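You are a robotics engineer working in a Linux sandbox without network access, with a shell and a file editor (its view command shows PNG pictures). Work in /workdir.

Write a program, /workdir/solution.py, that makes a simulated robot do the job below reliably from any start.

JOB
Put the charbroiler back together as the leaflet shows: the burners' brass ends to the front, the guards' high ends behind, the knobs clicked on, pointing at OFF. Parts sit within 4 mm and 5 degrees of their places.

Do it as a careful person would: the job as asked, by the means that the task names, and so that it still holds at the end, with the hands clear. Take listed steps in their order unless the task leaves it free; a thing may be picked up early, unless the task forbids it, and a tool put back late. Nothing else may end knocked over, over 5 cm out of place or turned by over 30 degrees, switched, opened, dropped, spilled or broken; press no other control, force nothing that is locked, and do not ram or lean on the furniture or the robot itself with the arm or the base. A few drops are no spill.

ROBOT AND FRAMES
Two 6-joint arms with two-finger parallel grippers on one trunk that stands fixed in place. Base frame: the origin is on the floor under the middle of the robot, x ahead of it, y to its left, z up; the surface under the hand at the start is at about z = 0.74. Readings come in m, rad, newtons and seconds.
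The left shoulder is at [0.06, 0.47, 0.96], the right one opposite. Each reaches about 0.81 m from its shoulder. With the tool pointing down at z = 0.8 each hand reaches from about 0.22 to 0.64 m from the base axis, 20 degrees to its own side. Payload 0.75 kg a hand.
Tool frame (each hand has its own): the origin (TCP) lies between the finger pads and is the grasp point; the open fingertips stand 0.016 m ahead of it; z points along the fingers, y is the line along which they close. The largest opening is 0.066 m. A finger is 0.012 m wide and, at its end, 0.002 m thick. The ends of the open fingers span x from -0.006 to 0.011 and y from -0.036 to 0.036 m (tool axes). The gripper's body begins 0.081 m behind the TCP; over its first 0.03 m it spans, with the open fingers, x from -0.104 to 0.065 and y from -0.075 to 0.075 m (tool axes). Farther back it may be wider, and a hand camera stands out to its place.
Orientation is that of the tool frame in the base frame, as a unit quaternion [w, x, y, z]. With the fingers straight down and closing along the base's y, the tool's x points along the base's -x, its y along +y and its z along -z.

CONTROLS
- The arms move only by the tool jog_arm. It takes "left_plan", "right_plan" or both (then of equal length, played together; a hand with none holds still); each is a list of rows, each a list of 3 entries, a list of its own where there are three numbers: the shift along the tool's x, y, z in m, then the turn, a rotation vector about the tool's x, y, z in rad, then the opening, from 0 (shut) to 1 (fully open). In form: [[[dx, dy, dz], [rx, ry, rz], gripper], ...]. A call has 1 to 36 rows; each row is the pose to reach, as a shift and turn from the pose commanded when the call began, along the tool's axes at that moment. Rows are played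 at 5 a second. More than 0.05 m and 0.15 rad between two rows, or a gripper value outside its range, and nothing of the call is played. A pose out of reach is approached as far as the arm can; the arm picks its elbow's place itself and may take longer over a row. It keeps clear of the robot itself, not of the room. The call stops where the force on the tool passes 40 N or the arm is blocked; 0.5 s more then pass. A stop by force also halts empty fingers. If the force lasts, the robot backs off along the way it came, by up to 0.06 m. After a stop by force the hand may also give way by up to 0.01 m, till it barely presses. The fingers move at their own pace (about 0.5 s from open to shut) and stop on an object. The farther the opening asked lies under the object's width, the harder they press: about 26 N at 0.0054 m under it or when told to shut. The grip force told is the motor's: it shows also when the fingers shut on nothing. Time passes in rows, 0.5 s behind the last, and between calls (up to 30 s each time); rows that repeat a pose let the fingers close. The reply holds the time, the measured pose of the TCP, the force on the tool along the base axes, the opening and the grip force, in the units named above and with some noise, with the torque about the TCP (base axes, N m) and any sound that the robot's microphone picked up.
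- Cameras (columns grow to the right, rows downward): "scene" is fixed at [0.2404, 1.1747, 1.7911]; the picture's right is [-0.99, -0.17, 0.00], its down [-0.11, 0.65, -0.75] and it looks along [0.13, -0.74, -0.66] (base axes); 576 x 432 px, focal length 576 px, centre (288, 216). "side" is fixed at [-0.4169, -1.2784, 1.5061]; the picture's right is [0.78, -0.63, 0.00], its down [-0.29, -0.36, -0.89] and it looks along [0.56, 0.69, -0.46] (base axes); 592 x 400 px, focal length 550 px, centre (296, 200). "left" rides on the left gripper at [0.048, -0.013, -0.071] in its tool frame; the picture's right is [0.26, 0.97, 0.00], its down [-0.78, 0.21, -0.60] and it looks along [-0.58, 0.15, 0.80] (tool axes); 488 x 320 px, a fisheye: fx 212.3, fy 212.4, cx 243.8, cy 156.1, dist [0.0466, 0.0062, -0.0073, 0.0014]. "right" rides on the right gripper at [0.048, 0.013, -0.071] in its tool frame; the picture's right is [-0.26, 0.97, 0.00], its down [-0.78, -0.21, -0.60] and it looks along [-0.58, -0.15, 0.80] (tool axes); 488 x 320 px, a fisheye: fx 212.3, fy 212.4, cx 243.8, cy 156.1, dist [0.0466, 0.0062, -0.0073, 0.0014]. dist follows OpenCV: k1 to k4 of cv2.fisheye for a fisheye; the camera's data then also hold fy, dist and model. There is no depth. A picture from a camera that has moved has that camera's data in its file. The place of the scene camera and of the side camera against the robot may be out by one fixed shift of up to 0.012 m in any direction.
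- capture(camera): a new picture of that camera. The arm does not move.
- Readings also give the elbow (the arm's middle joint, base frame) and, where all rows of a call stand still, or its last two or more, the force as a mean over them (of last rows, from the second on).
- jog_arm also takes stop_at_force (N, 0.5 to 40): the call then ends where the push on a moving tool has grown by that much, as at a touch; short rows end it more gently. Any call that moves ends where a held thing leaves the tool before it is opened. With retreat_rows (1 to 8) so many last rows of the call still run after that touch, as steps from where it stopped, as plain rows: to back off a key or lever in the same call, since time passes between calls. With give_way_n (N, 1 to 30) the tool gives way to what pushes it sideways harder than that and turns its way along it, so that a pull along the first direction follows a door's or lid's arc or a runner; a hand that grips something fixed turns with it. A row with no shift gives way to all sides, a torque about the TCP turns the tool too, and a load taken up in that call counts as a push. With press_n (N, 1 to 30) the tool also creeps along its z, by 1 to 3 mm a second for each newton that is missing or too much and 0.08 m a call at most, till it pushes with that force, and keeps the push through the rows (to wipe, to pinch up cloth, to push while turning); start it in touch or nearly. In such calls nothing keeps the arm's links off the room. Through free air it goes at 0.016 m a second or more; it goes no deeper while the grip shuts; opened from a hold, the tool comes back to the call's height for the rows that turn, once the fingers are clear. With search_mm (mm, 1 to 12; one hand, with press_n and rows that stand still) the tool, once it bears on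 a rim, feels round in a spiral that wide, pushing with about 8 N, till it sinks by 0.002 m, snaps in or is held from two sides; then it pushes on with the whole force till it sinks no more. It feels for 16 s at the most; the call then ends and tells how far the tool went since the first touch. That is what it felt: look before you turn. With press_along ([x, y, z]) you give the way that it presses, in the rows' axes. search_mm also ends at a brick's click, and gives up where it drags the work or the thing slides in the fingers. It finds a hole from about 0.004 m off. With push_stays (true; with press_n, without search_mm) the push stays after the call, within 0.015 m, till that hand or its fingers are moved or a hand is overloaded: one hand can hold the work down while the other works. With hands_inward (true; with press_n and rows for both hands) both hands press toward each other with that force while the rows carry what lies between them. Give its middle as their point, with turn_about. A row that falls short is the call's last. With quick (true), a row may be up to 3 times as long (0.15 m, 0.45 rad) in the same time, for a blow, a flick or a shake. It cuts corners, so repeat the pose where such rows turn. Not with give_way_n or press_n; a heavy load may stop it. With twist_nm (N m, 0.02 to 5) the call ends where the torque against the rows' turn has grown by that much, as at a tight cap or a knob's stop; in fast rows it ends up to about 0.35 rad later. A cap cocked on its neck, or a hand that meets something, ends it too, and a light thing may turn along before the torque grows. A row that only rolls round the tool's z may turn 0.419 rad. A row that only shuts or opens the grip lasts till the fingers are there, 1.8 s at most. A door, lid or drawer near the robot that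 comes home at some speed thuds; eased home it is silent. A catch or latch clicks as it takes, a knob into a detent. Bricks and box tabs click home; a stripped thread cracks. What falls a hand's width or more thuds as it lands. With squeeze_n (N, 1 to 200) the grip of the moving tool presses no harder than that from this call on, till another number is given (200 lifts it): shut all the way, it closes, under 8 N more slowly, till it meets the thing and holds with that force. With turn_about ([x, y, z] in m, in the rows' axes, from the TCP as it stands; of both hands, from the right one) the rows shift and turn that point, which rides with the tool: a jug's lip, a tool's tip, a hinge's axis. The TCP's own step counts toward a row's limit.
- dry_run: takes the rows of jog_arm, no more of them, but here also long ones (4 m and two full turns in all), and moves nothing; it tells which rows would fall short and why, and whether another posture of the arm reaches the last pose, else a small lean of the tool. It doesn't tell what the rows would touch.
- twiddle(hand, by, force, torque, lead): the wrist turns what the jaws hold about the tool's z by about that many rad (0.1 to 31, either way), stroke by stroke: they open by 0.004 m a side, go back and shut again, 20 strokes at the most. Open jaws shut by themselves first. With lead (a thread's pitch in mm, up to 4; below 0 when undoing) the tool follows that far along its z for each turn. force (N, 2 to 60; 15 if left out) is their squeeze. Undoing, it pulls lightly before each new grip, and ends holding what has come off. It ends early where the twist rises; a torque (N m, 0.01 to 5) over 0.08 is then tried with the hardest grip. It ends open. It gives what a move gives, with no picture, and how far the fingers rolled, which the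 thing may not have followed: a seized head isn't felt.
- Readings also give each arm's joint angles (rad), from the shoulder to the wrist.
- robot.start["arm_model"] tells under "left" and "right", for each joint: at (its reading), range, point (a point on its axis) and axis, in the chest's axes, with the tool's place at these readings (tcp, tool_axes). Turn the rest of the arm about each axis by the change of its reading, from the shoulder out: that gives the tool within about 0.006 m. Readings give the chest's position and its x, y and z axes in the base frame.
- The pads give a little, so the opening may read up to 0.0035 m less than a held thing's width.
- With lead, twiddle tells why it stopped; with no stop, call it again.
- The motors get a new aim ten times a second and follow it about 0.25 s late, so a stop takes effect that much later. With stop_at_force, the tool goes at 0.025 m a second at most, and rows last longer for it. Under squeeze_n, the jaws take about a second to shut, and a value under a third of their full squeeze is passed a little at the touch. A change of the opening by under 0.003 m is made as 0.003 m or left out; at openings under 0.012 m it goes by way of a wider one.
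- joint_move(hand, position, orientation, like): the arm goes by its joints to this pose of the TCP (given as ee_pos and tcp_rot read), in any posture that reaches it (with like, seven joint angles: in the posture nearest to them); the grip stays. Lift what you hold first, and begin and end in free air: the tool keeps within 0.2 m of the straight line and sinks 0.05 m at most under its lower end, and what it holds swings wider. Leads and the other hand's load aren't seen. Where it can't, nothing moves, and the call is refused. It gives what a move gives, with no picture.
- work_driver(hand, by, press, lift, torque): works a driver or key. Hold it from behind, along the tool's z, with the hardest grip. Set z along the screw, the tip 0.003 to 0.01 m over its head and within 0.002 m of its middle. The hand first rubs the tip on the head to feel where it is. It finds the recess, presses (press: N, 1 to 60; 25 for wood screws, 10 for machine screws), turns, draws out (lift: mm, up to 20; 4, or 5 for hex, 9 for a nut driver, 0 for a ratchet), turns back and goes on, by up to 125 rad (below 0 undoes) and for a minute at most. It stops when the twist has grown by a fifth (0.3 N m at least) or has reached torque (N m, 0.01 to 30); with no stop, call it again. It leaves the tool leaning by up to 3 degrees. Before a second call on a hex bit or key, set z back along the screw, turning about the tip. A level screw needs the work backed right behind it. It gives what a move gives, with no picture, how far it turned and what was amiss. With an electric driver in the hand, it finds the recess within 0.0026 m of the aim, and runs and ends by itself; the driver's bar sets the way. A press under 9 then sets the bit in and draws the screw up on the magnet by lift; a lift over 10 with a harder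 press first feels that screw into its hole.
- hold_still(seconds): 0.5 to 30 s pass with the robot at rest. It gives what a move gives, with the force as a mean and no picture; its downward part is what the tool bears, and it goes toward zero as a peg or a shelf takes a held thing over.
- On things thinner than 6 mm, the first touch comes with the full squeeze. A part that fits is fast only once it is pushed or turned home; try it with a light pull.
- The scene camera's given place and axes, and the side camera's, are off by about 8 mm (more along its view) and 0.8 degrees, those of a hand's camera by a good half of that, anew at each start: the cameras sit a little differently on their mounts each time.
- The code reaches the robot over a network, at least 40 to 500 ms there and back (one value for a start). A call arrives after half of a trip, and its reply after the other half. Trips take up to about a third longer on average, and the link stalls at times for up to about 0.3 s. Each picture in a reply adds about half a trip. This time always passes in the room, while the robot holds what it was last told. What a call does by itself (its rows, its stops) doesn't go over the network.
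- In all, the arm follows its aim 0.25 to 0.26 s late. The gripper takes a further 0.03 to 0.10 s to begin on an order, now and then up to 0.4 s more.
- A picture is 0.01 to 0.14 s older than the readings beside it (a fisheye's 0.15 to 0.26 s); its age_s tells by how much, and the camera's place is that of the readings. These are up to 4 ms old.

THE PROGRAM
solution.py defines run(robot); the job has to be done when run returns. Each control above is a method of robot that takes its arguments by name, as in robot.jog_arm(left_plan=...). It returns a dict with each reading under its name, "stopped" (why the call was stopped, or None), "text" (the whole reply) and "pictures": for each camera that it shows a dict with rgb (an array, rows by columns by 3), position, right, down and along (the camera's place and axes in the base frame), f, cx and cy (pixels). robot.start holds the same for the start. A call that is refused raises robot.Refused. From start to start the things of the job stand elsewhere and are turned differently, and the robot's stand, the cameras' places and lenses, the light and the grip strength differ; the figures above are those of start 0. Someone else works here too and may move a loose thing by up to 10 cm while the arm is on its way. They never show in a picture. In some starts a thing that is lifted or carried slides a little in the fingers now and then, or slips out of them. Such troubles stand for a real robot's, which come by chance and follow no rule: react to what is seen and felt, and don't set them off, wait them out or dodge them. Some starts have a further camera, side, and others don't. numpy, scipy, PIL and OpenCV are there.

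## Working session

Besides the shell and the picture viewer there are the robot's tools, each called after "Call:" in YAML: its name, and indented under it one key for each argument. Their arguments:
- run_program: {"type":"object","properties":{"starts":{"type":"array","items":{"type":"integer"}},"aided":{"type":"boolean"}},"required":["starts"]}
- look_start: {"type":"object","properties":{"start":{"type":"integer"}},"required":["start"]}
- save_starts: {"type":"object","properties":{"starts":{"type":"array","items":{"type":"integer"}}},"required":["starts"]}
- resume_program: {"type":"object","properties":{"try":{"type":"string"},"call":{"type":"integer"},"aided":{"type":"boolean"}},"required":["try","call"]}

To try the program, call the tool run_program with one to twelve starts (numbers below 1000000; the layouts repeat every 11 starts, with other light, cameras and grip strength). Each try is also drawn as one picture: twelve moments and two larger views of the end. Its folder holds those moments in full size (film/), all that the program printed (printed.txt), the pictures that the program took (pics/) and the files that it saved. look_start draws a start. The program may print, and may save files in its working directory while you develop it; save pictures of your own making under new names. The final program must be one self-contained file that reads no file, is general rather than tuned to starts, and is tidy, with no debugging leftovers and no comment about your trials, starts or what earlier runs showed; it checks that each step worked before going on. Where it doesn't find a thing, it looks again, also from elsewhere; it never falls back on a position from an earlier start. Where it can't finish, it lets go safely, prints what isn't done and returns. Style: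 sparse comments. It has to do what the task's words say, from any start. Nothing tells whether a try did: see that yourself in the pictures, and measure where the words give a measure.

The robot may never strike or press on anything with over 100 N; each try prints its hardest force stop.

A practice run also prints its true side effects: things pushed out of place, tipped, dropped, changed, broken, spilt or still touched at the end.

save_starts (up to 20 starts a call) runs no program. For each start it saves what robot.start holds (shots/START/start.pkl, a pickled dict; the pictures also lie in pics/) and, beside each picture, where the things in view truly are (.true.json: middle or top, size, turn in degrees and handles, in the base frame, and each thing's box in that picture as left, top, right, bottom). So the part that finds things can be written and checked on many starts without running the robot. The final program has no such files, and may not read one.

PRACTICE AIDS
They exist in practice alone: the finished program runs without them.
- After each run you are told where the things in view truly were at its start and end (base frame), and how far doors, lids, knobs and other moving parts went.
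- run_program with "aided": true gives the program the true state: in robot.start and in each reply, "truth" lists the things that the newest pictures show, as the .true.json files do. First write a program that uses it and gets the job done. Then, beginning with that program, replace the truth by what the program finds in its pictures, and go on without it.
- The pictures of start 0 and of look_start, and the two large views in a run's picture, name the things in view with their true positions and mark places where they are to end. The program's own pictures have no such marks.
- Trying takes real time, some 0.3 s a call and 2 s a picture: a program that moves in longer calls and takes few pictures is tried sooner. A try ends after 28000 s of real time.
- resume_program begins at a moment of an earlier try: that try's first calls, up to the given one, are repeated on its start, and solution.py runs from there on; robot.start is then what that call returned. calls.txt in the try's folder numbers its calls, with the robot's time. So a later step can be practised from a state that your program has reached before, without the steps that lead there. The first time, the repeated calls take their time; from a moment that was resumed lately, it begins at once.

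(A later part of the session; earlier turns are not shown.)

```bash
cd /workdir && cat src/a_geom.py src/b_shapes.py
```

```text
"""Reassembles the charbroiler: burners, radiants, grates, guards, trough, knobs."""
import heapq
import itertools

import cv2
import numpy as np
from scipy.ndimage import gaussian_filter1d
from scipy.spatial import ConvexHull
from scipy.spatial.transform import Rotation

MM = 0.001
DEG = np.pi / 180
TABLE = 0.74
STAND = (0.172, 0.62, 0.845)
HANDS = ('left', 'right')
UP = np.array([0, 0, 1.0])
DOWN = np.diag([-1.0, 1.0, -1.0])
norm = np.linalg.norm


# ---------------------------------------------------------------- rigid motions

def rot(v):
    return cv2.Rodrigues(np.asarray(v, float))[0]


def rx(a):
    c, s = np.cos(a), np.sin(a)
    return np.array([[1, 0, 0], [0, c, -s], [0, s, c]])


def ry(a):
    c, s = np.cos(a), np.sin(a)
    return np.array([[c, 0, s], [0, 1, 0], [-s, 0, c]])


def rz(a):
    c, s = np.cos(a), np.sin(a)
    return np.array([[c, -s, 0], [s, c, 0], [0, 0, 1]])


def frame(p=(0, 0, 0), R=np.eye(3)):
    T = np.eye(4)
    T[:3, :3], T[:3, 3] = R, p
    return T


def inv(T):
    return frame(-T[:3, :3].T @ T[:3, 3], T[:3, :3].T)


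def flat(x, y, yaw, z=TABLE):
    return frame((x, y, z), rz(yaw))


def shifted(T, d):
    return frame(T[:3, 3] + d, T[:3, :3])


def twist(d):
    return frame(d[:3], rot(d[3:]))


def untwist(T):
    return np.r_[T[:3, 3], Rotation.from_matrix(T[:3, :3]).as_rotvec()]


def adjoint(T):
    R, (x, y, z) = T[:3, :3], T[:3, 3]
    return np.block([[R, np.array([[0, -z, y], [z, 0, -x], [-y, x, 0]]) @ R], [np.zeros((3, 3)), R]])


def carry(T, P):
    return P @ T[:3, :3].T + T[:3, 3]


def unit(v):
    return v / np.maximum(norm(v, axis=-1, keepdims=True), 1e-12)


def yaw_of(T):
    return np.arctan2(T[1, 0], T[0, 0])


def wrap(a):
    return (a + np.pi) % (2 * np.pi) - np.pi


def spread(shift, turn):
    """Covariance of a twist from standard deviations in mm and degrees."""
    return np.diag(np.r_[np.broadcast_to(shift, 3) * MM, np.broadcast_to(turn, 3) * DEG] ** 2)


# ---------------------------------------------------------------- solid models (given in mm)

def box(x0, x1, y0, y1, z0, z1):
    return np.array(list(itertools.product((x0, x1), (y0, y1), (z0, z1))), float)


def prism(axis, a, b, outline):
    return np.array([np.insert(np.array(p, float), axis, c) for c in (a, b) for p in outline])


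def circle(u, v, r, n=20):
    return [(u + r * np.cos(a), v + r * np.sin(a)) for a in (np.arange(n) + 0.5) * 2 * np.pi / n]


class Shape:
    """Convex solids, each with a tone, and points along the edges that a picture may show."""
    CREASE, HOLLOW, ROUND, MARK = range(4)

    def __init__(self, solids, marks=(), step=2 * MM, outline_only=False):
        self.outline_only = outline_only
        self.corners = np.vstack([v for v, _ in solids] + [m[0] for m in marks]) * MM
        self.low, self.high = self.corners.min(0), self.corners.max(0)
        self.bounds = np.array([[v.min(0), v.max(0)] for v, _ in solids]) * MM
        self.tones = [tone for _, tone in solids]
        planes, edges, first = [], [], 0
        for v, tone in solids:
            hull = ConvexHull(v * MM)
            eq = hull.equations
            planes.append(eq[np.unique(eq.round(4) + 0.0, axis=0, return_index=True)[1]])
            for f, others in enumerate(hull.neighbors):
                for g in others[others > f]:
                    bend = eq[f, :3] @ eq[g, :3]
                    if bend < 0.999:
                        a, b = np.intersect1d(hull.simplices[f], hull.simplices[g]) + first
                        edges.append((a, b, eq[f, :3], eq[g, :3], self.ROUND if bend > 0.9 else self.CREASE, tone))
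            first += len(v)
        for v, tone in marks:
            for k in range(len(v)):
                out = unit(np.cross(v[(k + 1) % len(v)] - v[k], (0, 0, 1)))
                edges.append((first + k, first + (k + 1) % len(v), out, np.array([0, 0, 1.]), self.MARK, tone))
            first += len(v)
        self.planes = np.vstack(planes)
        self.starts = np.cumsum([0] + [len(p) for p in planes[:-1]])
        a, b, n1, n2, kind, tone = (np.array(c) for c in zip(*edges))
        count = np.maximum(norm(self.corners[b] - self.corners[a], axis=1) // step, 1).astype(int)
        e = np.repeat(np.arange(len(a)), count)
        share = np.concatenate([(np.arange(n) + 0.5) / n for n in count])
        P = self.corners[a[e]] + share[:, None] * (self.corners[b[e]] - self.corners[a[e]])
        out, side = unit(n1 + n2)[e], unit(n1 - n2)[e]
        beyond, one, two = (self.depth(P + 0.4 * MM * d) < 0 for d in (out, side, -side))
        kind = kind[e]
        mark, hollow = kind == self.MARK, beyond & (one != two) & (kind == self.CREASE)
        keep = mark | hollow | ~(beyond | one | two) | ((kind == self.ROUND) & ~beyond)
        kind[hollow] = self.HOLLOW
        out = np.where(hollow[:, None], np.where(one[:, None], -side, side), out)
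        self.edge, self.share, self.ends = e[keep], share[keep], (a[e][keep], b[e][keep])
        self.P, self.out, self.kind, self.tone = P[keep], out[keep], kind[keep], tone[e][keep]
        self.n1, self.n2 = n1[e][keep], n2[e][keep]
        self.T = unit(self.corners[self.ends[1]] - self.corners[self.ends[0]])

    def depth(self, P):
        """How far points lie outside the nearest face plane; below zero inside."""
        return np.maximum.reduceat(P @ self.planes[:, :3].T + self.planes[:, 3], self.starts, 1).min(1)

    def distance(self, P):
        gap = np.maximum(self.bounds[:, 0] - P[:, None], P[:, None] - self.bounds[:, 1])
        boxed = np.where((gap > 0).any(2), norm(np.maximum(gap, 0), axis=2), -1)
        faced = np.maximum.reduceat(P @ self.planes[:, :3].T + self.planes[:, 3], self.starts, 1)
        return np.maximum(boxed, faced).min(1)

    def crossed(self, P, eye):
        """Whether the sight line through each point meets a solid before it, and behind it."""
        height = (P @ self.planes[:, :3].T + self.planes[:, 3]).astype(np.float32)
        rate = ((eye - P) @ self.planes[:, :3].T).astype(np.float32)
        rate[np.abs(rate) < 1e-9] = 1e-9
        t = -height / rate
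        enter = np.maximum.reduceat(np.where(rate < 0, t, -np.inf), self.starts, 1)
        leave = np.minimum.reduceat(np.where(rate > 0, t, np.inf), self.starts, 1)
        hit = enter < leave
        return (hit & (leave > 0) & (enter < 1)).any(1), (hit & (leave <= 0)).any(1)


# ---------------------------------------------------------------- the charbroiler, its parts and the hand
# The body's frame lies on the table under the firebox with x to the back. A part's frame lies
# under its middle, with x along it (to the back when it is in place).

PITCH, INNER, OUTER, LEDGE, STEM, WALL_TOP = 100.5, 151.2, 166.4, 79.5, -232.2, 157.7
STEPS = ((85.5, 49.3), (101.8, 81.6), (113.0, 115.5), (123.9, 127.6), (135.2, 0))
SIDES, ROWS = (-1, 1), (-PITCH, PITCH, 0)


def body_shape():
    under, end, plate, panel = 12.3, 135.2, -140.9, -191.2
    solids = [box(-85.5, 85.5, -INNER, INNER, under, 29.8), box(end, 136.5, -172.7, 172.7, under, 229.8),
              box(plate, -end, -OUTER, OUTER, under, 99.8), box(panel, plate, -OUTER, OUTER, under, 59.7),
              box(-260.8, panel, -OUTER, OUTER, under, LEDGE)]
    for s in SIDES:
        solids += [box(-end, end, s * INNER, s * OUTER, under, WALL_TOP),
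                   box(panel, plate, s * 102.5, s * OUTER, 59.7, LEDGE),
                   box(plate, -end, s * INNER, s * OUTER, 99.8, 169.8)]
        solids += [box(s * x, s * far, -INNER, INNER, under, z) for (x, z), (far, _) in zip(STEPS, STEPS[1:])]
        for y, t in itertools.product(ROWS, SIDES):
            solids += [box(s * 86.4, s * 101.8, y + t * 13.7, y + t * 21.2, 49.3, 59.7),
                       box(s * 103.5, s * 113.0, y + t * 27.8, y + t * 35.4, 81.6, 88.1)]
    solids += [prism(2, LEDGE, 90.3, circle(STEM, y, 3.5, 16)) for y in ROWS]
    return Shape([(v, 'steel') for v in solids])


def patch(x0, x1, y, z):
    return np.array([(x0, -y, z), (x1, -y, z), (x1, y, z), (x0, y, z)])


def burner_shape():
    solids = [(box(-100, -50.8, -11.4, 11.4, 0, 23), 'brass'), (box(80.5, 100.2, -11.6, 11.6, 0, 23.1), 'iron'),
              (prism(0, -50.8, 80.5, circle(0, 12, 11.9)), 'iron')]
    ports = [(patch(x - 1.4, x + 1.4, 1.4, 24), 'white') for x in range(-40, 69, 9)]
    return Shape(solids, [(patch(-88.7, -64.3, 6, 23), 'iron')] + ports)


def radiant_shape():
    return Shape([(prism(0, -111, 111, [(0, 26.9), (-26.1, 11.4), (-26.1, 0), (26.1, 0), (26.1, 11.4)]), 'copper')])


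def grate_shape():
    bar = np.array([(9.8, 1.8), (20.3, 1.8), (20.3, 20.6), (18.5, 23.5), (11.6, 23.5), (9.8, 20.6)])
    solids = [prism(0, -122, 122, bar * (s, 1)) for s in SIDES] + [box(-4, 4, -9.8, 9.8, 1.2, 8)]
    return Shape([(v, 'iron') for v in solids + [box(s * 110.9, s * 122, -28.8, 28.8, 0, 10) for s in SIDES]])


def guard_shape():
    end = 133.5
    solids = [box(-end, end, s * 12, s * 10.5, 0, 13.9) for s in SIDES] + [box(-end, end, -12, 12, 13.9, 15.4)]
    solids += [prism(1, -1.1, 1.1, [(-end, 15.4), (end, 15.4), (end, 82.2), (28.9, 82.2), (-end, 34.7)])]
    return Shape([(v, 'steel') for v in solids])


def trough_shape():
    rims = ((19.8, 0), (21.0, 40.2))
    solids = [prism(0, -97.7, 97.7, [(s * (w - k), z) for k in (0, 1) for w, z in rims]) for s in SIDES]
    solids += [prism(0, s * 97.7, s * 98.7, [(t * (w - 1), z) for t in SIDES for w, z in rims]) for s in SIDES]
    return Shape([(v, 'steel') for v in solids + [box(-97.7, 97.7, -18.8, 18.8, 0, 3)]])


def knob_shape():
    disc = np.array([(*p, z) for r, z in ((18.8, 0), (17.0, 14.9)) for p in circle(0, 0, r, 24)])
    return Shape([(disc, 'iron'), (box(-16.4, 16.4, -5.4, 5.4, 14.9, 30.6), 'iron')],
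                 [(patch(1, 15.5, 1.6, 30.6), 'white')], step=MM)


def finger_solids(side, opening=0.0):
    """One finger in the tool's frame, in mm."""
    layers = ((15.0, -0.9, 9.0, 0.0, 2.1), (-40.0, -20.8, 19.8, 5.54, 26.4), (-57.5, -27.1, 19.8, 7.3, 28.0))
    wedge = np.array([(x, y, z) for z, x0, x1, y0, y1 in layers for x in (x0, x1) for y in (y0, y1)])
    solids = wedge, prism(1, 7.8, 26.6, circle(18.1, -50.5, 9.8, 24)), box(-18.3, 22.5, 7.8, 28.5, -81, -57.5)
    return [((v + (0, opening / 2, 0)) * (1, side, 1), 'iron') for v in solids]


def thinned(P, cell):
    return P[np.unique(np.floor(P / cell).astype(int), axis=0, return_index=True)[1]]


def skin(x0, x1, y0, y1, z0, z1, step=12):
    """Points on the faces of a box, in metres."""
    axes = [np.linspace(a, b, int((b - a) / step) + 2) for a, b in ((x0, x1), (y0, y1), (z0, z1))]
    P = np.array(list(itertools.product(*axes)))
    return P[((P == (x0, y0, z0)) | (P == (x1, y1, z1))).any(1)] * MM


FULL_OPENING = 0.066
FINGERTIP = np.array([4, 0, 15]) * MM
PADS = frame(FINGERTIP - (0, 0, 6 * MM))
OPEN_FINGERS = Shape(finger_solids(-1, 66) + finger_solids(1, 66), step=0.5 * MM, outline_only=True)
FINGER_EDGES = Shape(finger_solids(1)).P
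FINGER_POINTS = thinned(FINGER_EDGES, 5 * MM)
PALM_POINTS = np.vstack([skin(-24, 20, -75, 75, -104, -75), skin(-106, -55, -23, 23, -140, -100, 18),
                         skin(38, 66, -24, 24, -92, -70, 18), skin(-38, 38, -38, 38, -200, -110, 30)])
HAND_CORNERS = np.array([*itertools.product((-24, 20), (-75, -62, -50, 50, 62, 75), (-75,)),
                         *itertools.product((-106, 66), (-23, 23), (-92,))]) * MM
BODY = body_shape()
BODY_BLOCKS = [skin(-261, -141, -167, 167, 0, 80, 40), skin(-141, 136, -167, 167, 0, 158, 40),
               skin(135, 137, -173, 173, 0, 230, 40)]


def fingers_at(opening, points=FINGER_POINTS):
    return [(points + (0, opening / 2, 0)) * (1, s, 1) for s in SIDES]


def both_ways(values):
    return sorted({s * v for v in values for s in SIDES})


def grasps(width, tip, touch, middle=0, offsets=(0, 12, 24, 36), lever=20, aside=0, rolls=(0,), turn=0, cost=0.0):
    """Tool poses on a part, with the fingertips down to tip and the middle of their touch at touch."""
    found = []
    choices = both_ways(offsets), both_ways([aside]), both_ways(rolls), range(-40, 41, 8), (0, 180)
    for offset, y, roll, pitch, flip in itertools.product(*choices):
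        R = rz((turn + flip) * DEG) @ rx(roll * DEG) @ ry(pitch * DEG) @ DOWN
        depth = (5 * abs(R[2, 0]) + (width / 2 + 2) * abs(R[2, 1]) + tip - touch) / R[2, 2]
        pose = frame(np.array([middle + offset, y, touch]) * MM - R @ (FINGERTIP - (0, 0, depth * MM)), R)
        found.append((pose, width * MM, cost + (offset / lever) ** 2 + (pitch / 40) ** 2 + (roll / 25) ** 2))
    return found


def trough_grasps():
    """A trough shows where it lies along the fingers only if an end is under the camera."""
    options = dict(offsets=(0, 28, 54, 64), lever=70)
    ends = np.array([(-98, 0, 36), (98, 0, 36)]) * MM
    return [(pose, width, cost + 4 * (carry(inv(pose), ends)[:, 0].max() > 50 * MM)) for pose, width, cost in
            grasps(41.8, 29, 35, **options) + grasps(1.0, 26, 33, aside=20.3, cost=0.5, **options)]


class Kind:
    """A sort of part. At the heights of its gates above the seat it enters a guide. It may be taken rolled by
    tilts, and let go askew (roll, sideways shift, height). At shelf it can wait on the body's ledge."""

    def __init__(self, name, shape, weight, seats, gates, shelf, holds, reversible=False, tilts=(), askew=()):
        self.name, self.shape, self.weight, self.shelf = name, shape, weight, shelf * MM
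        self.seats, self.gates = [frame(np.array(p) * MM, rz(yaw * DEG)) for *p, yaw in seats], np.array(gates) * MM
        self.turns = [frame(R=rz(a)) for a in ((0, np.pi) if reversible else (0,))]
        self.tilts = np.array(both_ways((0,) + tilts)) * DEG
        self.askew = np.array(sorted({(s * r, s * y, z) for r, y, z in ((0, 0, 0), *askew) for s in SIDES})) * (DEG, MM, MM)
        self.points = thinned(shape.P, 7 * MM)
        holds = [hold for hold in holds if shape.distance(carry(hold[0], PALM_POINTS)).min() > 6 * MM]
        self.grasps, self.widths, self.grasp_costs = (np.array(column) for column in zip(*holds))

    def ends(self, pose):
        return carry(pose, np.array([self.shape.low, self.shape.high]) * (1, 0, 0))

    def misfit(self, pose, wanted):
        """How far the two ends lie from where they are wanted, in the level axes of that place."""
        return (self.ends(pose) - self.ends(wanted)) @ rz(yaw_of(wanted))

    def perches(self):
        """Ways to lie over a seat: home, or with an end or both held up by a guide."""
        length, heights = self.shape.high[0] - self.shape.low[0], (0, *self.gates)
        return [frame((0, 0, (a + b) / 2), ry(np.arcsin((a - b) / length)))
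                for a, b in itertools.product(heights, heights) if abs(a - b) < length / 4]


BURNER = Kind('burner', burner_shape(), 2.8, [(0, y, 49.3, 0) for y in ROWS], (32.3, 10.4), -210,
              grasps(23.6, 2.5, 12, rolls=(0, 7)) + grasps(23.6, 1, 12, rolls=(14, 20, 26), cost=0.3),
              askew=[(0, 0, z) for z in (6, 12, 17, 22)])
RADIANT = Kind('radiant', radiant_shape(), 1.6, [(0, y, 81.6, 0) for y in ROWS], (33.9, 6.5), -196,
               grasps(52.2, 3, 7) + grasps(52.2, 5.5, 8.5, cost=1), True, (4, 7),
               [(roll, 0, z) for roll in (0, 4, 7, 10) for z in (0, 4, 10, 16)])
GRATE = Kind('grate', grate_shape(), 6.2, [(0, y, 115.5, 0) for y in (-121, 121, -61, 61, 0)], (12.1,), -196,
             grasps(40.6, 9, 15) + grasps(10.5, 10.5, 16, aside=15, cost=1.5), True, (6, 11))
GUARD = Kind('guard', guard_shape(), 1.5, [(0, s * 158.8, WALL_TOP - 13.9, 0) for s in SIDES], (13.9,), -210,
             grasps(2.2, 55, 66, middle=12), tilts=(6, 12), askew=[(7, 1, 0)])
TROUGH = Kind('trough', trough_shape(), 1.2, [(-166, 0, 59.7, 90)], (19.8,), -204,
              trough_grasps(), True, (6, 11, 16, 22, 28), ((6, 1, 0), (11, 2, 0), (17, 3, 0), (6, 1, 6)))
KNOB = Kind('knob', knob_shape(), 0.3, [(STEM, y, LEDGE, 0) for y in ROWS], (10.8,), -222,
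            grasps(10.8, 18, 24, offsets=(0,)) + grasps(32.8, 18, 24, offsets=(0,), turn=90, cost=1.5))
KINDS = BURNER, RADIANT, GRATE, GUARD, TROUGH, KNOB
```

```bash
cd /workdir && cat src/e_arm.py src/f_bench.py
```

```text
# ---------------------------------------------------------------- the arms

UPPER_ARM, ELBOW_SET, FOREARM, HAND = 0.3059, 0.196, 0.3, 0.1997
LOWEST = np.array([-2.0, -1.1, ELBOW_SET + 0.3, -2.8, 0.26, -2.85])
HIGHEST = np.array([2.0, 1.265, 2.8, 2.8, 2.05, 2.85])
FAST, SLOW = 32 * MM, 5 * MM
CAMERA_MOUNT = {'left': frame((0.048, -0.0128, -0.071), rot((-0.5433, -0.4199, 1.2654))),
                'right': frame((0.048, 0.0128, -0.0702), rot((-0.4481, -0.5832, 1.7606)))}


def chain(q):
    """Tool pose from the shoulder, the elbow and wrist, and the tool's twist per joint."""
    turned = rz(q[0])
    fore = turned @ ry(q[1] + q[2])
    rolled = fore @ rz(q[3])
    R = rolled @ ry(q[4]) @ rz(q[5])
    elbow = turned @ ry(q[1] + ELBOW_SET)[:, 2] * UPPER_ARM
    wrist = elbow + fore[:, 2] * FOREARM
    axes = np.array([(0, 0, 1), turned[:, 1], turned[:, 1], fore[:, 2], rolled[:, 1], R[:, 2]])
    return frame(wrist + R[:, 2] * HAND, R), np.array([elbow, wrist]), axes


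def jacobian(q):
    T, (elbow, wrist), axes = chain(q)
    levers = T[:3, 3] - np.array([0 * elbow, 0 * elbow, elbow, wrist, wrist, wrist])
    return np.c_[np.cross(axes, levers) @ T[:3, :3], axes @ T[:3, :3]].T


def unchain(T):
    """Joint angles for tool poses from the shoulder; beyond reach the elbow comes out straight."""
    x, y, z = np.moveaxis(T[..., :3, 3] - T[..., :3, 2] * HAND, -1, 0)
    pan, r = np.arctan2(y, x), np.hypot(x, y)
    bend = np.arccos(np.clip((r * r + z * z - UPPER_ARM ** 2 - FOREARM ** 2) / (2 * UPPER_ARM * FOREARM), -1, 1))
    lift = np.arctan2(r, z) - np.arctan2(FOREARM * np.sin(bend), UPPER_ARM + FOREARM * np.cos(bend))
    c, s, cf, sf = np.cos(pan), np.sin(pan), np.cos(lift + bend), np.sin(lift + bend)
    rows = np.array([[c * cf, s * cf, -sf], [-s, c, 0 * c], [c * sf, s * sf, cf]])
    W = np.moveaxis(rows, (0, 1), (-2, -1)) @ T[..., :3, :3]
    return np.stack([pan, lift - ELBOW_SET, bend + ELBOW_SET, np.arctan2(W[..., 1, 2], W[..., 0, 2]),
                     np.arccos(np.clip(W[..., 2, 2], -1, 1)), np.arctan2(W[..., 2, 1], -W[..., 2, 0])], -1)


def allowed(q, slack=0.0):
    return ((q > LOWEST - slack) & (q < HIGHEST + slack)).all(-1)


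def effort(q, weight):
    """How far the shoulder must trail its command in order to rise with a load."""
    fore = q[..., 1] + q[..., 2]
    wrist = UPPER_ARM * np.sin(q[..., 1] + ELBOW_SET) + FOREARM * np.sin(fore)
    hand = HAND * (np.sin(fore) * np.cos(q[..., 4]) + np.cos(fore) * np.cos(q[..., 3]) * np.sin(q[..., 4]))
    return 0.0428 + 0.09 * (wrist - 0.45) + 0.0091 * weight * (wrist + hand)


def with_shoulder(q, angle, height):
    """The posture with the shoulder at a given angle, the wrist at a height above its own and the hand's bearing kept."""
    T, (_, wrist), _ = chain(q)
    drop = wrist[2] + height - UPPER_ARM * np.cos(angle + ELBOW_SET)
    elbow = max(np.arccos(np.clip(drop / FOREARM, -1, 1)) - angle, LOWEST[2] - 0.05)
    wrist = chain(np.r_[q[0], angle, elbow, q[3:]])[1][1]
    return unchain(frame(wrist + HAND * T[:3, 2], T[:3, :3]))


class Play:
    """How far the joints rest from their command: sag, and friction against the last motion."""
    JERK = np.array([1.2, 2, 2.7, 3, 3, 3]) * 1e-3

    def __init__(self):
        self.values = 1e-3 * np.array([[0, 0, 0, 2.3, 0, 0], [23, 60, 6.6, 19.4, 29, 2.5], [5, 0, 4, 7, 0, 1],
                                       [0, 0, 20, 3, 0, 0], [0, 0, 20, 4, 0, 0], [0, 0, 0, 3, 0, 0]])
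        doubt = 1e-3 * np.array([[2, 3, 0, 1, 2, 0], [6, 15, 1, 3, 8, 0.7], [8, 15, 3, 2, 4, 2],
                                 [3, 3, 15, 1, 1, 0], [6, 6, 15, 1, 1, 0], [3, 3, 0, 1, 1, 0]])
        self.cov = np.array([np.diag(d ** 2) for d in doubt])
        self.side, self.weight = np.zeros(6), 0.0

    def terms(self, q, side):
        far = UPPER_ARM * np.sin(q[1] + ELBOW_SET) + FOREARM * np.sin(q[1] + q[2]) - 0.45
        load = -self.weight * chain(q)[0][2, :3] @ jacobian(q)[:3]
        return np.c_[np.ones(6), np.full(6, far), load, -side, -side * far, -side * np.abs(load)]

    def offset(self, q, side):
        return (self.terms(q, side) * self.values).sum(1)

    def unsettle(self, milliradians):
        """Lets the sag drift, and the friction a little."""
        self.cov[:, 0, 0] += np.square(1e-3 * np.asarray(milliradians))
        self.cov[:, 3, 3] += np.square(0.25e-3 * np.asarray(milliradians))

    def learn(self, q, command, sliding):
        h = self.terms(q, self.side)
        gain = np.einsum('jab,jb->ja', self.cov, h) * sliding[:, None]
        stretched = np.array([0, 1, 2, 0, 1, 0]) * 1.2e-3 / max(q[2] - ELBOW_SET, 0.2)
        total = (gain * h).sum(1) + (0.8 * self.JERK) ** 2 + stretched ** 2
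        self.values += gain * ((q - command - (h * self.values).sum(1)) / total)[:, None]
        self.cov -= gain[:, :, None] * gain[:, None] / total[:, None, None]


class Halted(Exception):
    """A step did not go as planned."""


class Lost(Halted):
    """A part is not where it was thought to be."""

    def __init__(self, part, how):
        super().__init__(f'a {part.kind.name} {how}')
        self.part = part


class Arm:
    """One arm. q holds joint readings; tool and camera give where these truly put the hand."""
    DOUBT = np.r_[25 * MM, 25 * MM, 5 * MM, np.array([0.4, 0.4, 2, 0.8, 0.8, 2.5, 2.5, 2.5]) * DEG,
                  np.full(3, 1.2 * MM), np.full(3, 0.2 * DEG)]
    SCATTER = spread(0.6, 0.17)
    SUBSETS = np.array(list(itertools.product((False, True), repeat=6)))

    def __init__(self, robot, hand):
        self.robot, self.hand = robot, hand
        self.side = 1 if hand == 'left' else -1
        self.shoulder = np.array([0.06, 0.47 * self.side, 0.96])
        self.mount = CAMERA_MOUNT[hand]
        self.errors, self.cov, self.sights = np.zeros(17), np.diag(self.DOUBT ** 2), []
        self.local = np.zeros(6)
        self.play, self.stall = Play(), 0.071
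        self.hold(None)
        self.read(robot.start)
        self.grip = 1.0
        self.command, self.adrift = self.reading, True

    def read(self, reply):
        value = lambda name: np.array(reply[f'{self.hand}_{name}'], float)
        turn = Rotation.from_quat(np.roll(value('tcp_rot'), -1)).as_matrix()
        self.reading, self.angles = frame(value('ee_pos') - self.shoulder, turn), value('joint angles')
        q = self.angles[[0, 1, 3, 4, 5, 6]] * (-self.side, 1, 1, -self.side, 1, -self.side)
        J, miss = jacobian(q)[:3], (inv(chain(q)[0]) @ self.reading)[:3, 3]
        self.q = q + J.T @ np.linalg.solve(J @ J.T + 0.1 * np.eye(3), miss)
        self.opening = float(value('gripper_width'))
        if self.part:
            self.part.pose = self.tool() @ self.held

    # where the hand truly is

    def base(self, errors):
        return frame(self.shoulder + errors[:3], rot((errors[3], errors[4], 0)))

    def modelled(self, q, errors):
        return self.base(errors) @ chain(q + errors[5:11])[0] @ self.mount @ twist(errors[11:])

    def slopes(self, q, errors):
        camera = self.modelled(q, errors)
        from_base = adjoint(inv(camera) @ self.base(errors))[:, :5]
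        return np.c_[from_base, adjoint(inv(self.mount)) @ jacobian(q + errors[5:11]), np.eye(6)]

    def camera(self, q=None):
        return self.modelled(self.q if q is None else q, self.errors) @ twist(self.local)

    def tool(self, q=None):
        return self.camera(q) @ inv(self.mount)

    def joints(self, tools):
        end = self.mount @ twist(self.errors[11:]) @ twist(self.local) @ inv(self.mount)
        return unchain(inv(self.base(self.errors)) @ tools @ inv(end)) - self.errors[5:11]

    def forearm(self, q):
        elbow, wrist = carry(self.base(self.errors), chain(q + self.errors[5:11])[1])
        return np.linspace(elbow, wrist, 9)

    def camera_cov(self):
        H = self.slopes(self.q, self.errors)
        return H @ self.cov @ H.T + self.SCATTER

    def calibrate(self, camera, info):
        """Takes in where a picture of the body has shown the camera to be."""
        noise = np.linalg.inv(info + np.linalg.inv(spread(100, 30)))
        self.sights.append((self.q, camera, np.linalg.inv(noise + self.SCATTER)))
        for _ in range(3 if len(self.sights) < 4 else 1):
            H, g = np.diag(self.DOUBT ** -2), -self.errors / self.DOUBT ** 2
            for q, seen, weight in self.sights:
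                miss, J = untwist(inv(self.modelled(q, self.errors)) @ seen), self.slopes(q, self.errors)
                trust = 1 / (1 + miss @ weight @ miss / 25) if len(self.sights) > 3 else 1
                H, g = H + trust * J.T @ weight @ J, g + trust * J.T @ weight @ miss
            self.cov = np.linalg.inv(H)
            self.errors = self.errors + self.cov @ g
        self.local = 0.8 * self.SCATTER @ weight @ untwist(inv(self.modelled(self.q, self.errors)) @ camera)

    def hold(self, part, held=None, width=None):
        self.part, self.held, self.taken, self.width, self.load_support = part, held, held, width, 0.6
        self.play.weight = part.kind.weight if part else 0.0
        self.play.unsettle([0, 3, 3, 1, 2, 0])

    # moving

    def can_lift(self, q):
        """Far out, the shoulder can hold and lower a heavy part but not raise it."""
        return effort(q, self.play.weight) < self.stall

    def rest_command(self):
        self.play.side = np.zeros(6)
        return chain(np.clip(self.q - self.play.offset(self.q, self.play.side), LOWEST, HIGHEST))[0]

    def anchor(self):
        """In free air, makes the commanded pose known again."""
        if self.adrift:
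            goal = self.rest_command()
            turn = np.roll(Rotation.from_matrix(goal[:3, :3]).as_quat(), 1)
            try:
                reply = self.robot.joint_move(hand=self.hand, position=(goal[:3, 3] + self.shoulder).tolist(),
                                              orientation=turn.tolist(), like=self.angles.tolist())
            except self.robot.Refused:
                return
            self.read(reply)
            self.command, self.adrift = goal, bool(reply['stopped'])
            self.play.unsettle([3, 8, 8, 3, 3, 3])

    def send(self, poses, **options):
        steps = [untwist(inv(self.command) @ T).tolist() for T in poses]
        reply = self.robot.jog_arm(**{self.hand + '_plan': [[s[:3], s[3:], self.grip] for s in steps]}, **options)
        self.command = poses[-1]
        self.read(reply)
        short = any(words in reply['text'] for words in ('out of reach', "robot's body", 'short by'))
        if reply['stopped'] or short or options:
            self.command, self.adrift = self.rest_command(), True
            self.play.unsettle([5, 15, 10, 5, 5, 5])
        if self.part and ('left the tool' in str(reply['stopped']) or self.opening < self.width - 6 * MM):
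            raise Lost(self.part, 'slipped out of the fingers')
        if short or reply['stopped'] and not options:
            raise Halted(f"the {self.hand} arm was stopped: {reply['stopped'] or 'out of reach'}")
        return reply

    def set_fingers(self, opening):
        self.grip = float(np.clip(opening / FULL_OPENING, 0, 1))
        self.send([self.command] * 3)

    @staticmethod
    def stride(a, b):
        """Length of a move, with turns counted as the way of a point 0.31 m out."""
        twists = np.array([jacobian(q) @ (b - a) for q in (a, (a + b) / 2, b)])
        return max(norm(twists[:, :3], axis=1).max(), 0.31 * norm(twists[:, 3:], axis=1).max(), 0.2 * np.abs(b - a).max())

    def move(self, path, pace=FAST, touching=False):
        """Takes the joints through the given angles. A joint that is to rest gets a command in the middle of its play."""
        play, rows, travel = self.play, [], 0.0
        last, q = unchain(self.command), self.q
        for goal in path:
            start, step, side = q, goal - q, np.sign(goal - q)
            eased = last + 0.8 * (play.offset(q, play.side) - play.offset(q, 0 * side))
            pace_here = pace if min(q[2], goal[2]) > ELBOW_SET + 0.6 else min(pace, FAST / 2)
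            parts = int(np.ceil(self.stride(q, goal) / pace_here - 0.1)) or 1
            for share in np.arange(0 if pace < FAST and (side != play.side)[:3].any() else 1, parts + 1) / parts:
                q = start + step * share
                command = np.where(side == 0, eased, q - play.offset(q, side))
                command[2] = max(command[2], ELBOW_SET + 0.2)
                count = int(self.stride(last, command) / (40 * MM if pace == FAST else 8 * MM)) + 1
                rows += [chain(last + (command - last) * k / count)[0] for k in range(1, count + 1)]
                last = command
            play.side, travel = side, travel + norm(step)
        play.unsettle(np.array([0.6, 1.5, 1.5, 0.8, 1.2, 0.7]) * (0.7 + 2.5 * min(travel, 1.5)))
        self.local = self.local * np.exp(-travel ** 2)
        rows.append(rows[-1])
        for first in range(0, len(rows), 36):
            self.send(rows[first:first + 36])
        if self.part and side[1] < 0 and self.q[1] - q[1] > 0.012 and self.q[1] - last[1] > 0.082:
            self.stall = min(self.stall, effort(self.q, play.weight) - 0.002)
        elif pace < FAST:
            done = (self.q - start) * side
            play.learn(self.q, last, done > np.maximum(0.7 * np.abs(step), 2e-3) if touching else (side != 0) & (done > -2e-3))

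    def trimmed(self, goal, point, upright):
        """Joint angles toward a tool pose; a joint stays put where moving it would do more harm than good."""
        wanted = self.joints(goal)
        if not allowed(wanted, 0.08):
            raise Halted(f'the {self.hand} arm cannot reach')
        step = wanted - self.q
        A = np.array([1, 1, upright, 0.04, 0.04, 0.1])[:, None] * adjoint(inv(frame(point)) @ goal) @ jacobian(wanted)
        best, least, strong = self.q, np.inf, self.can_lift(self.q)
        for moving in self.SUBSETS:
            B = A[:, moving]
            change = np.zeros(6)
            change[moving] = step[moving] + np.linalg.solve(B.T @ B + 4e-4 * np.eye(moving.sum()), B.T @ A @ (step * ~moving))
            jerk = self.play.JERK * np.where(change * self.play.side > 0, 0.8, 1.0) * moving
            cost = norm(A @ (change - step)) ** 2 + norm(A * jerk) ** 2 + 4e-4 * norm(change - step) ** 2
            if cost < least and (strong or change[1] >= 0):
                best, least = self.q + change, cost
        return best

    def creep(self, goal, point=None, upright=1.0, tolerance=np.inf, touching=False):
        """A short exact move that brings a point of the hand or its load to where the goal has it."""
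        point = goal[:3, 3] if point is None else point
        for _ in range(4):
            q = self.trimmed(goal, point, upright)
            if (q == self.q).all():
                return
            self.move([q], SLOW, touching)
            miss = untwist(inv(frame(point)) @ self.tool() @ inv(goal) @ frame(point))
            if norm(miss * (1, 1, upright / 2, 0.02, 0.02, 0.1)) < tolerance:
                return


# ---------------------------------------------------------------- what is known of the bench

class Part:
    def __init__(self, kind, pose):
        self.kind, self.pose, self.home = kind, pose, pose
        self.seat = None
        self.level = True

    def points(self):
        return carry(self.pose, self.kind.points)


class View:
    def __init__(self, pic, arm):
        self.pic, self.camera, self.cov = pic, arm.camera(), arm.camera_cov()


def levelled(T, z):
    return flat(T[0, 3], T[1, 3], yaw_of(T), z)


def stand_gap(P):
    out = np.abs(P) - STAND
    return (norm(np.maximum(out, 0), axis=1) + np.minimum(out.max(1), 0)).min()


class Bench:
    SLIPS = ([(0, 0, swing) for swing in (0, -4, 4)],
             [(0, 0, swing) for swing in (-8, 8, -13, 13, -19, 19)] + [(-8, 0, 0), (8, 0, 0), (0, 6, 0)])

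    def __init__(self, robot):
        self.robot = robot
        self.arms = [Arm(robot, hand) for hand in HANDS]
        self.body, self.parts = None, []
        self.far, self.wide = dict.fromkeys(SIDES, 0.75), 0.85

    def solids(self, skip=None):
        return [(BODY, self.body)] + [(part.kind.shape, part.pose) for part in self.parts if part is not skip]

    def gap(self, P, skip=None, reach=30 * MM):
        """Least distance of points from the body and the parts, up to reach."""
        least, low, high = reach, P.min(0), P.max(0)
        for shape, pose in self.solids(skip):
            corners = carry(pose, shape.corners)
            if (corners.min(0) < high + least).all() and (corners.max(0) > low - least).all():
                Q = carry(inv(pose), P)
                Q = Q[((Q > shape.low - abs(least)) & (Q < shape.high + abs(least))).all(1)]
                if len(Q):
                    least = min(least, shape.distance(Q).min())
        return least

    def bounds(self, P):
        """Least distance of points from the table, the robot's stand and what stands behind the parts."""
        height, across = P[:, 2] - TABLE, carry(inv(self.body), P)[:, 1]
        far = np.select([across > OUTER, across < -OUTER], [self.far[1], self.far[-1]], 1.0)
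        behind = 0.87 * (far + 0.014 + 0.55 * height - P[:, 0])
        return min(height.min(), behind.min(), (self.wide - np.abs(P[:, 1])).min(), stand_gap(P))

    def set_bounds(self):
        """The hands stay over the part of the table that the parts have shown to be free."""
        P = np.vstack([part.points() for part in self.parts] + [carry(self.body, BODY.corners) - (0.05, 0, 0)])
        self.far = {s: P[s * (P[:, 1] - self.body[1, 3]) > 0, 0].max() for s in SIDES}
        self.wide = max(0.8, np.abs(P[:, 1]).max() + 0.02)

    def room(self, arm, q, opening, part=None, held=None, reach=25 * MM):
        """Clearance of the hand, its load and the forearm from all but the given part."""
        tool, fingers = arm.tool(q), np.vstack(fingers_at(opening))
        groups = [(carry(tool, fingers), 0), (carry(tool, PALM_POINTS), 3 * MM), (arm.forearm(q), 50 * MM)]
        if held is not None:
            groups.append((carry(tool @ held, part.kind.points), 0))
        # The robot guards its stand by the pose that it is told, not by the true one.
        least = min(reach, stand_gap(carry(chain(q)[0], np.vstack([fingers, PALM_POINTS])) + arm.shoulder) - 20 * MM)
        for P, padding in groups:
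            least = min(least, self.bounds(P) - padding)
            if least > 0:
                least = self.gap(P, part, least + padding) - padding
        return least

    # single pictures

    def capture(self, camera):
        return Picture(self.robot.capture(camera=camera)['pictures'][camera])

    def fit(self, view, shape, pose, cov, skip=None, **options):
        into = inv(view.camera)
        A = adjoint(inv(into @ pose))
        others = [(s, into @ T) for s, T in self.solids(skip) if s is not shape or shape is not BODY]
        return Fit(view.pic, shape, into @ pose, cov + A @ view.cov @ A.T, others, **options)

    def sight(self, arm, fit, pose, freedom=np.zeros((6, 6))):
        """Calibrates an arm from a thing whose pose is known but for some freedom."""
        A = adjoint(inv(fit.pose))
        info = fit.info @ np.linalg.inv(np.eye(6) + freedom @ fit.info)
        arm.calibrate(pose @ inv(fit.pose), A.T @ info @ A)

    def hide_fingers(self, pic, arm):
        for P in fingers_at(arm.opening):
            pic.hide(carry(inv(arm.mount), P), 3)

    def look(self, arm):
        pic = self.capture(arm.hand)
        self.hide_fingers(pic, arm)
        if arm.part:
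            self.measure_load(arm, pic)
        fit = self.fit(View(pic, arm), BODY, self.body, np.zeros((6, 6)), tries=1500, runs=1)
        if fit.count > 80 and fit.support > 0.33:
            self.sight(arm, fit, self.body)
            if arm.part:
                arm.part.pose = arm.tool() @ arm.held
        return View(pic, arm)

    def measure_load(self, arm, pic):
        """Finds how the part lies in the fingers, between which it can slide and swing.
        A guard is seen edge on, which shows only a large slip."""
        part, A, edge_on = arm.part, adjoint(inv(arm.held) @ PADS), arm.part.kind is GUARD
        cov = A @ (spread(0.3, (0.8, 0.12, 0.4)) if edge_on else spread((3, 0.4, 2), (0.8, 3, 0.4))) @ A.T
        if part.kind is BURNER:
            A = adjoint(frame(12 * MM * UP))
            cov += A @ spread(0, (2.5, 0, 0)) @ A.T
        others = [(shape, inv(arm.camera()) @ T) for shape, T in self.solids(part)]
        fits = []
        for changes in self.SLIPS:
            for slide, sink, swing in changes:
                held = PADS @ frame((slide * MM, 0, sink * MM), ry(swing * DEG)) @ inv(PADS) @ arm.held
                fits.append(Fit(pic, part.kind.shape, inv(arm.mount) @ held, cov, others, tries=1500, runs=1))
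                fits[-1].merit -= norm((slide, sink, swing)) / 4 + 3.5 * edge_on * any((slide, sink, swing))
            fit = max(fits, key=lambda f: f.merit)
            if fit.support > max((0.93 if edge_on else 0.85) * arm.load_support, 0.3):
                break
        arm.load_support = fit.support
        if fit.support > 0.25:
            arm.held = arm.mount @ fit.pose
            part.pose = arm.tool() @ arm.held

    def measure(self, part, arm, view, doubt, variants=(np.eye(4),), least=0.4):
        """Finds a resting part near where it is thought to be; False if it is not there."""
        fits = [self.fit(view, part.kind.shape, part.pose @ T, doubt, part) for T in variants]
        fits[0].merit += 1.5
        fit = max(fits, key=lambda f: f.merit)
        if fit.support < least or fit.count < 40:
            return False
        if part.level:
            height = part.pose[2, 3]
            self.sight(arm, fit, levelled(view.camera @ fit.pose, height), spread((100, 100, 0.7), (0.3, 0.3, 50)))
            part.pose = levelled(arm.camera() @ fit.pose, height)
        else:
            part.pose = view.camera @ fit.pose
        return True

    # the first survey

    def guess_body(self):
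        """Poses of the body as the fixed cameras show it, likeliest first."""
        found = []
        for camera in ('scene', 'side'):
            if camera in self.robot.start['pictures']:
                pic = self.capture(camera)
                overhead = Overhead([(pic, pic.pose)], (0.1, 0.95), (-0.55, 0.55), 3 * MM)
                for _, T in overhead.find(BODY, np.arange(-12, 13, 3) * DEG, 8):
                    fit = Fit(pic, BODY, inv(pic.pose) @ T, spread((7, 7, 15), (1, 1, 2.5)), tries=2000, runs=1)
                    found.append((fit.support, levelled(pic.pose @ fit.pose, TABLE)))
        return [T for _, T in sorted(found, key=lambda f: -f[0])]

    def find_mount(self, arm, pics):
        """The camera's place on the hand, from the outline of the open fingers."""
        A, nominal = adjoint(arm.mount), inv(arm.mount)
        fits = [Fit(pic, OPEN_FINGERS, nominal, A @ spread((3, 3, 5.5), 0.35) @ A.T, backlit=True) for pic in pics]
        arm.mount = inv(max(fits, key=lambda f: f.support).pose)

    def adopt(self, arm, shots):
        """Calibrates an arm from its first pictures; False if they do not show the body where it is thought to be."""
        now, good = arm.q, 0
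        for k, (arm.q, pic) in enumerate(shots):
            arm.local = np.zeros(6)
            fit = self.fit(View(pic, arm), BODY, self.body, np.zeros((6, 6)), tries=4000 if good else 20000, runs=3)
            if fit.count > (100 if good else 400) and fit.support > 0.37:
                self.sight(arm, fit, self.body)
                good += 1
        arm.q, arm.local = now, np.zeros(6)
        return good >= 3

    def views_of(self, arm, shots):
        now, views = arm.q, []
        for arm.q, pic in shots:
            views.append(View(pic, arm))
        arm.q = now
        return views

    def support(self, kind, pose, views):
        """How well pictures show a part at about a pose, and the pose that they show."""
        def seen(view):
            uv = view.pic.project(carry(inv(view.camera) @ pose, kind.points))
            shown = view.pic.shows(uv)
            return shown.mean() ** 2 * np.ptp(uv, axis=0).max() if shown.mean() > 0.4 else 0

        doubt = spread((8, 3, 0.5), (0.3, 0.3, 25 if kind is KNOB else 2))
        best = [view for view in sorted(views, key=seen)[-4:] if seen(view)]
        fits = [(view, self.fit(view, kind.shape, pose, doubt, tries=600, runs=1)) for view in best]
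        fits = [(view, fit) for view, fit in fits if fit.count]
        if not fits:
            return 0, pose
        moves = np.median([untwist(inv(pose) @ view.camera @ fit.pose) for view, fit in fits], axis=0)
        return np.mean([fit.support for _, fit in fits]), levelled(pose @ twist(moves), pose[2, 3])

    def missing(self, kind):
        return len(kind.seats) - sum(part.kind is kind for part in self.parts)

    def search_table(self, views, x=(0.12, 0.92), y=(-0.92, 0.88)):
        """Adds the parts that are not accounted for, as far as pictures show them on the table."""
        for view in views:
            for P in BODY_BLOCKS:
                view.pic.hide(carry(inv(view.camera) @ self.body, P), 2)
        overhead = Overhead([(view.pic, view.camera) for view in views], x, y, 2.5 * MM)
        overhead.keep_to_table()
        for kind, least in ((BURNER, 1.0), (GRATE, 0.6), (RADIANT, 0.55), (KNOB, 0.65), (TROUGH, 0.35), (GUARD, 0.35)):
            if not self.missing(kind):
                continue
            for part in self.parts:
                overhead.blank(part.points())
            yaws = np.arange(0, 360 / len(kind.turns), 45 if kind is KNOB else 4) * DEG
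            rated = []
            for score, T in overhead.find(kind.shape, yaws, 2 * self.missing(kind) + 4):
                support, T = self.support(kind, T, views) if score > least else (0, T)
                if support > 0.48:
                    rated.append((support + score / 2, Part(kind, T)))
            for _, part in sorted(rated, key=lambda r: -r[0]):
                if self.missing(kind) and self.gap(part.points()) > -2 * MM and self.apart(part):
                    self.parts.append(part)

    def apart(self, part):
        """Whether the part's outline from above is free of the others'."""
        outline = lambda p: cv2.convexHull((p.points()[:, :2] / MM).astype(np.float32))
        own = outline(part)
        return all(cv2.intersectConvexConvex(own, outline(other))[0] < 0.15 * cv2.contourArea(own)
                   for other in self.parts if other.pose[2, 3] < TABLE + 0.02)
```

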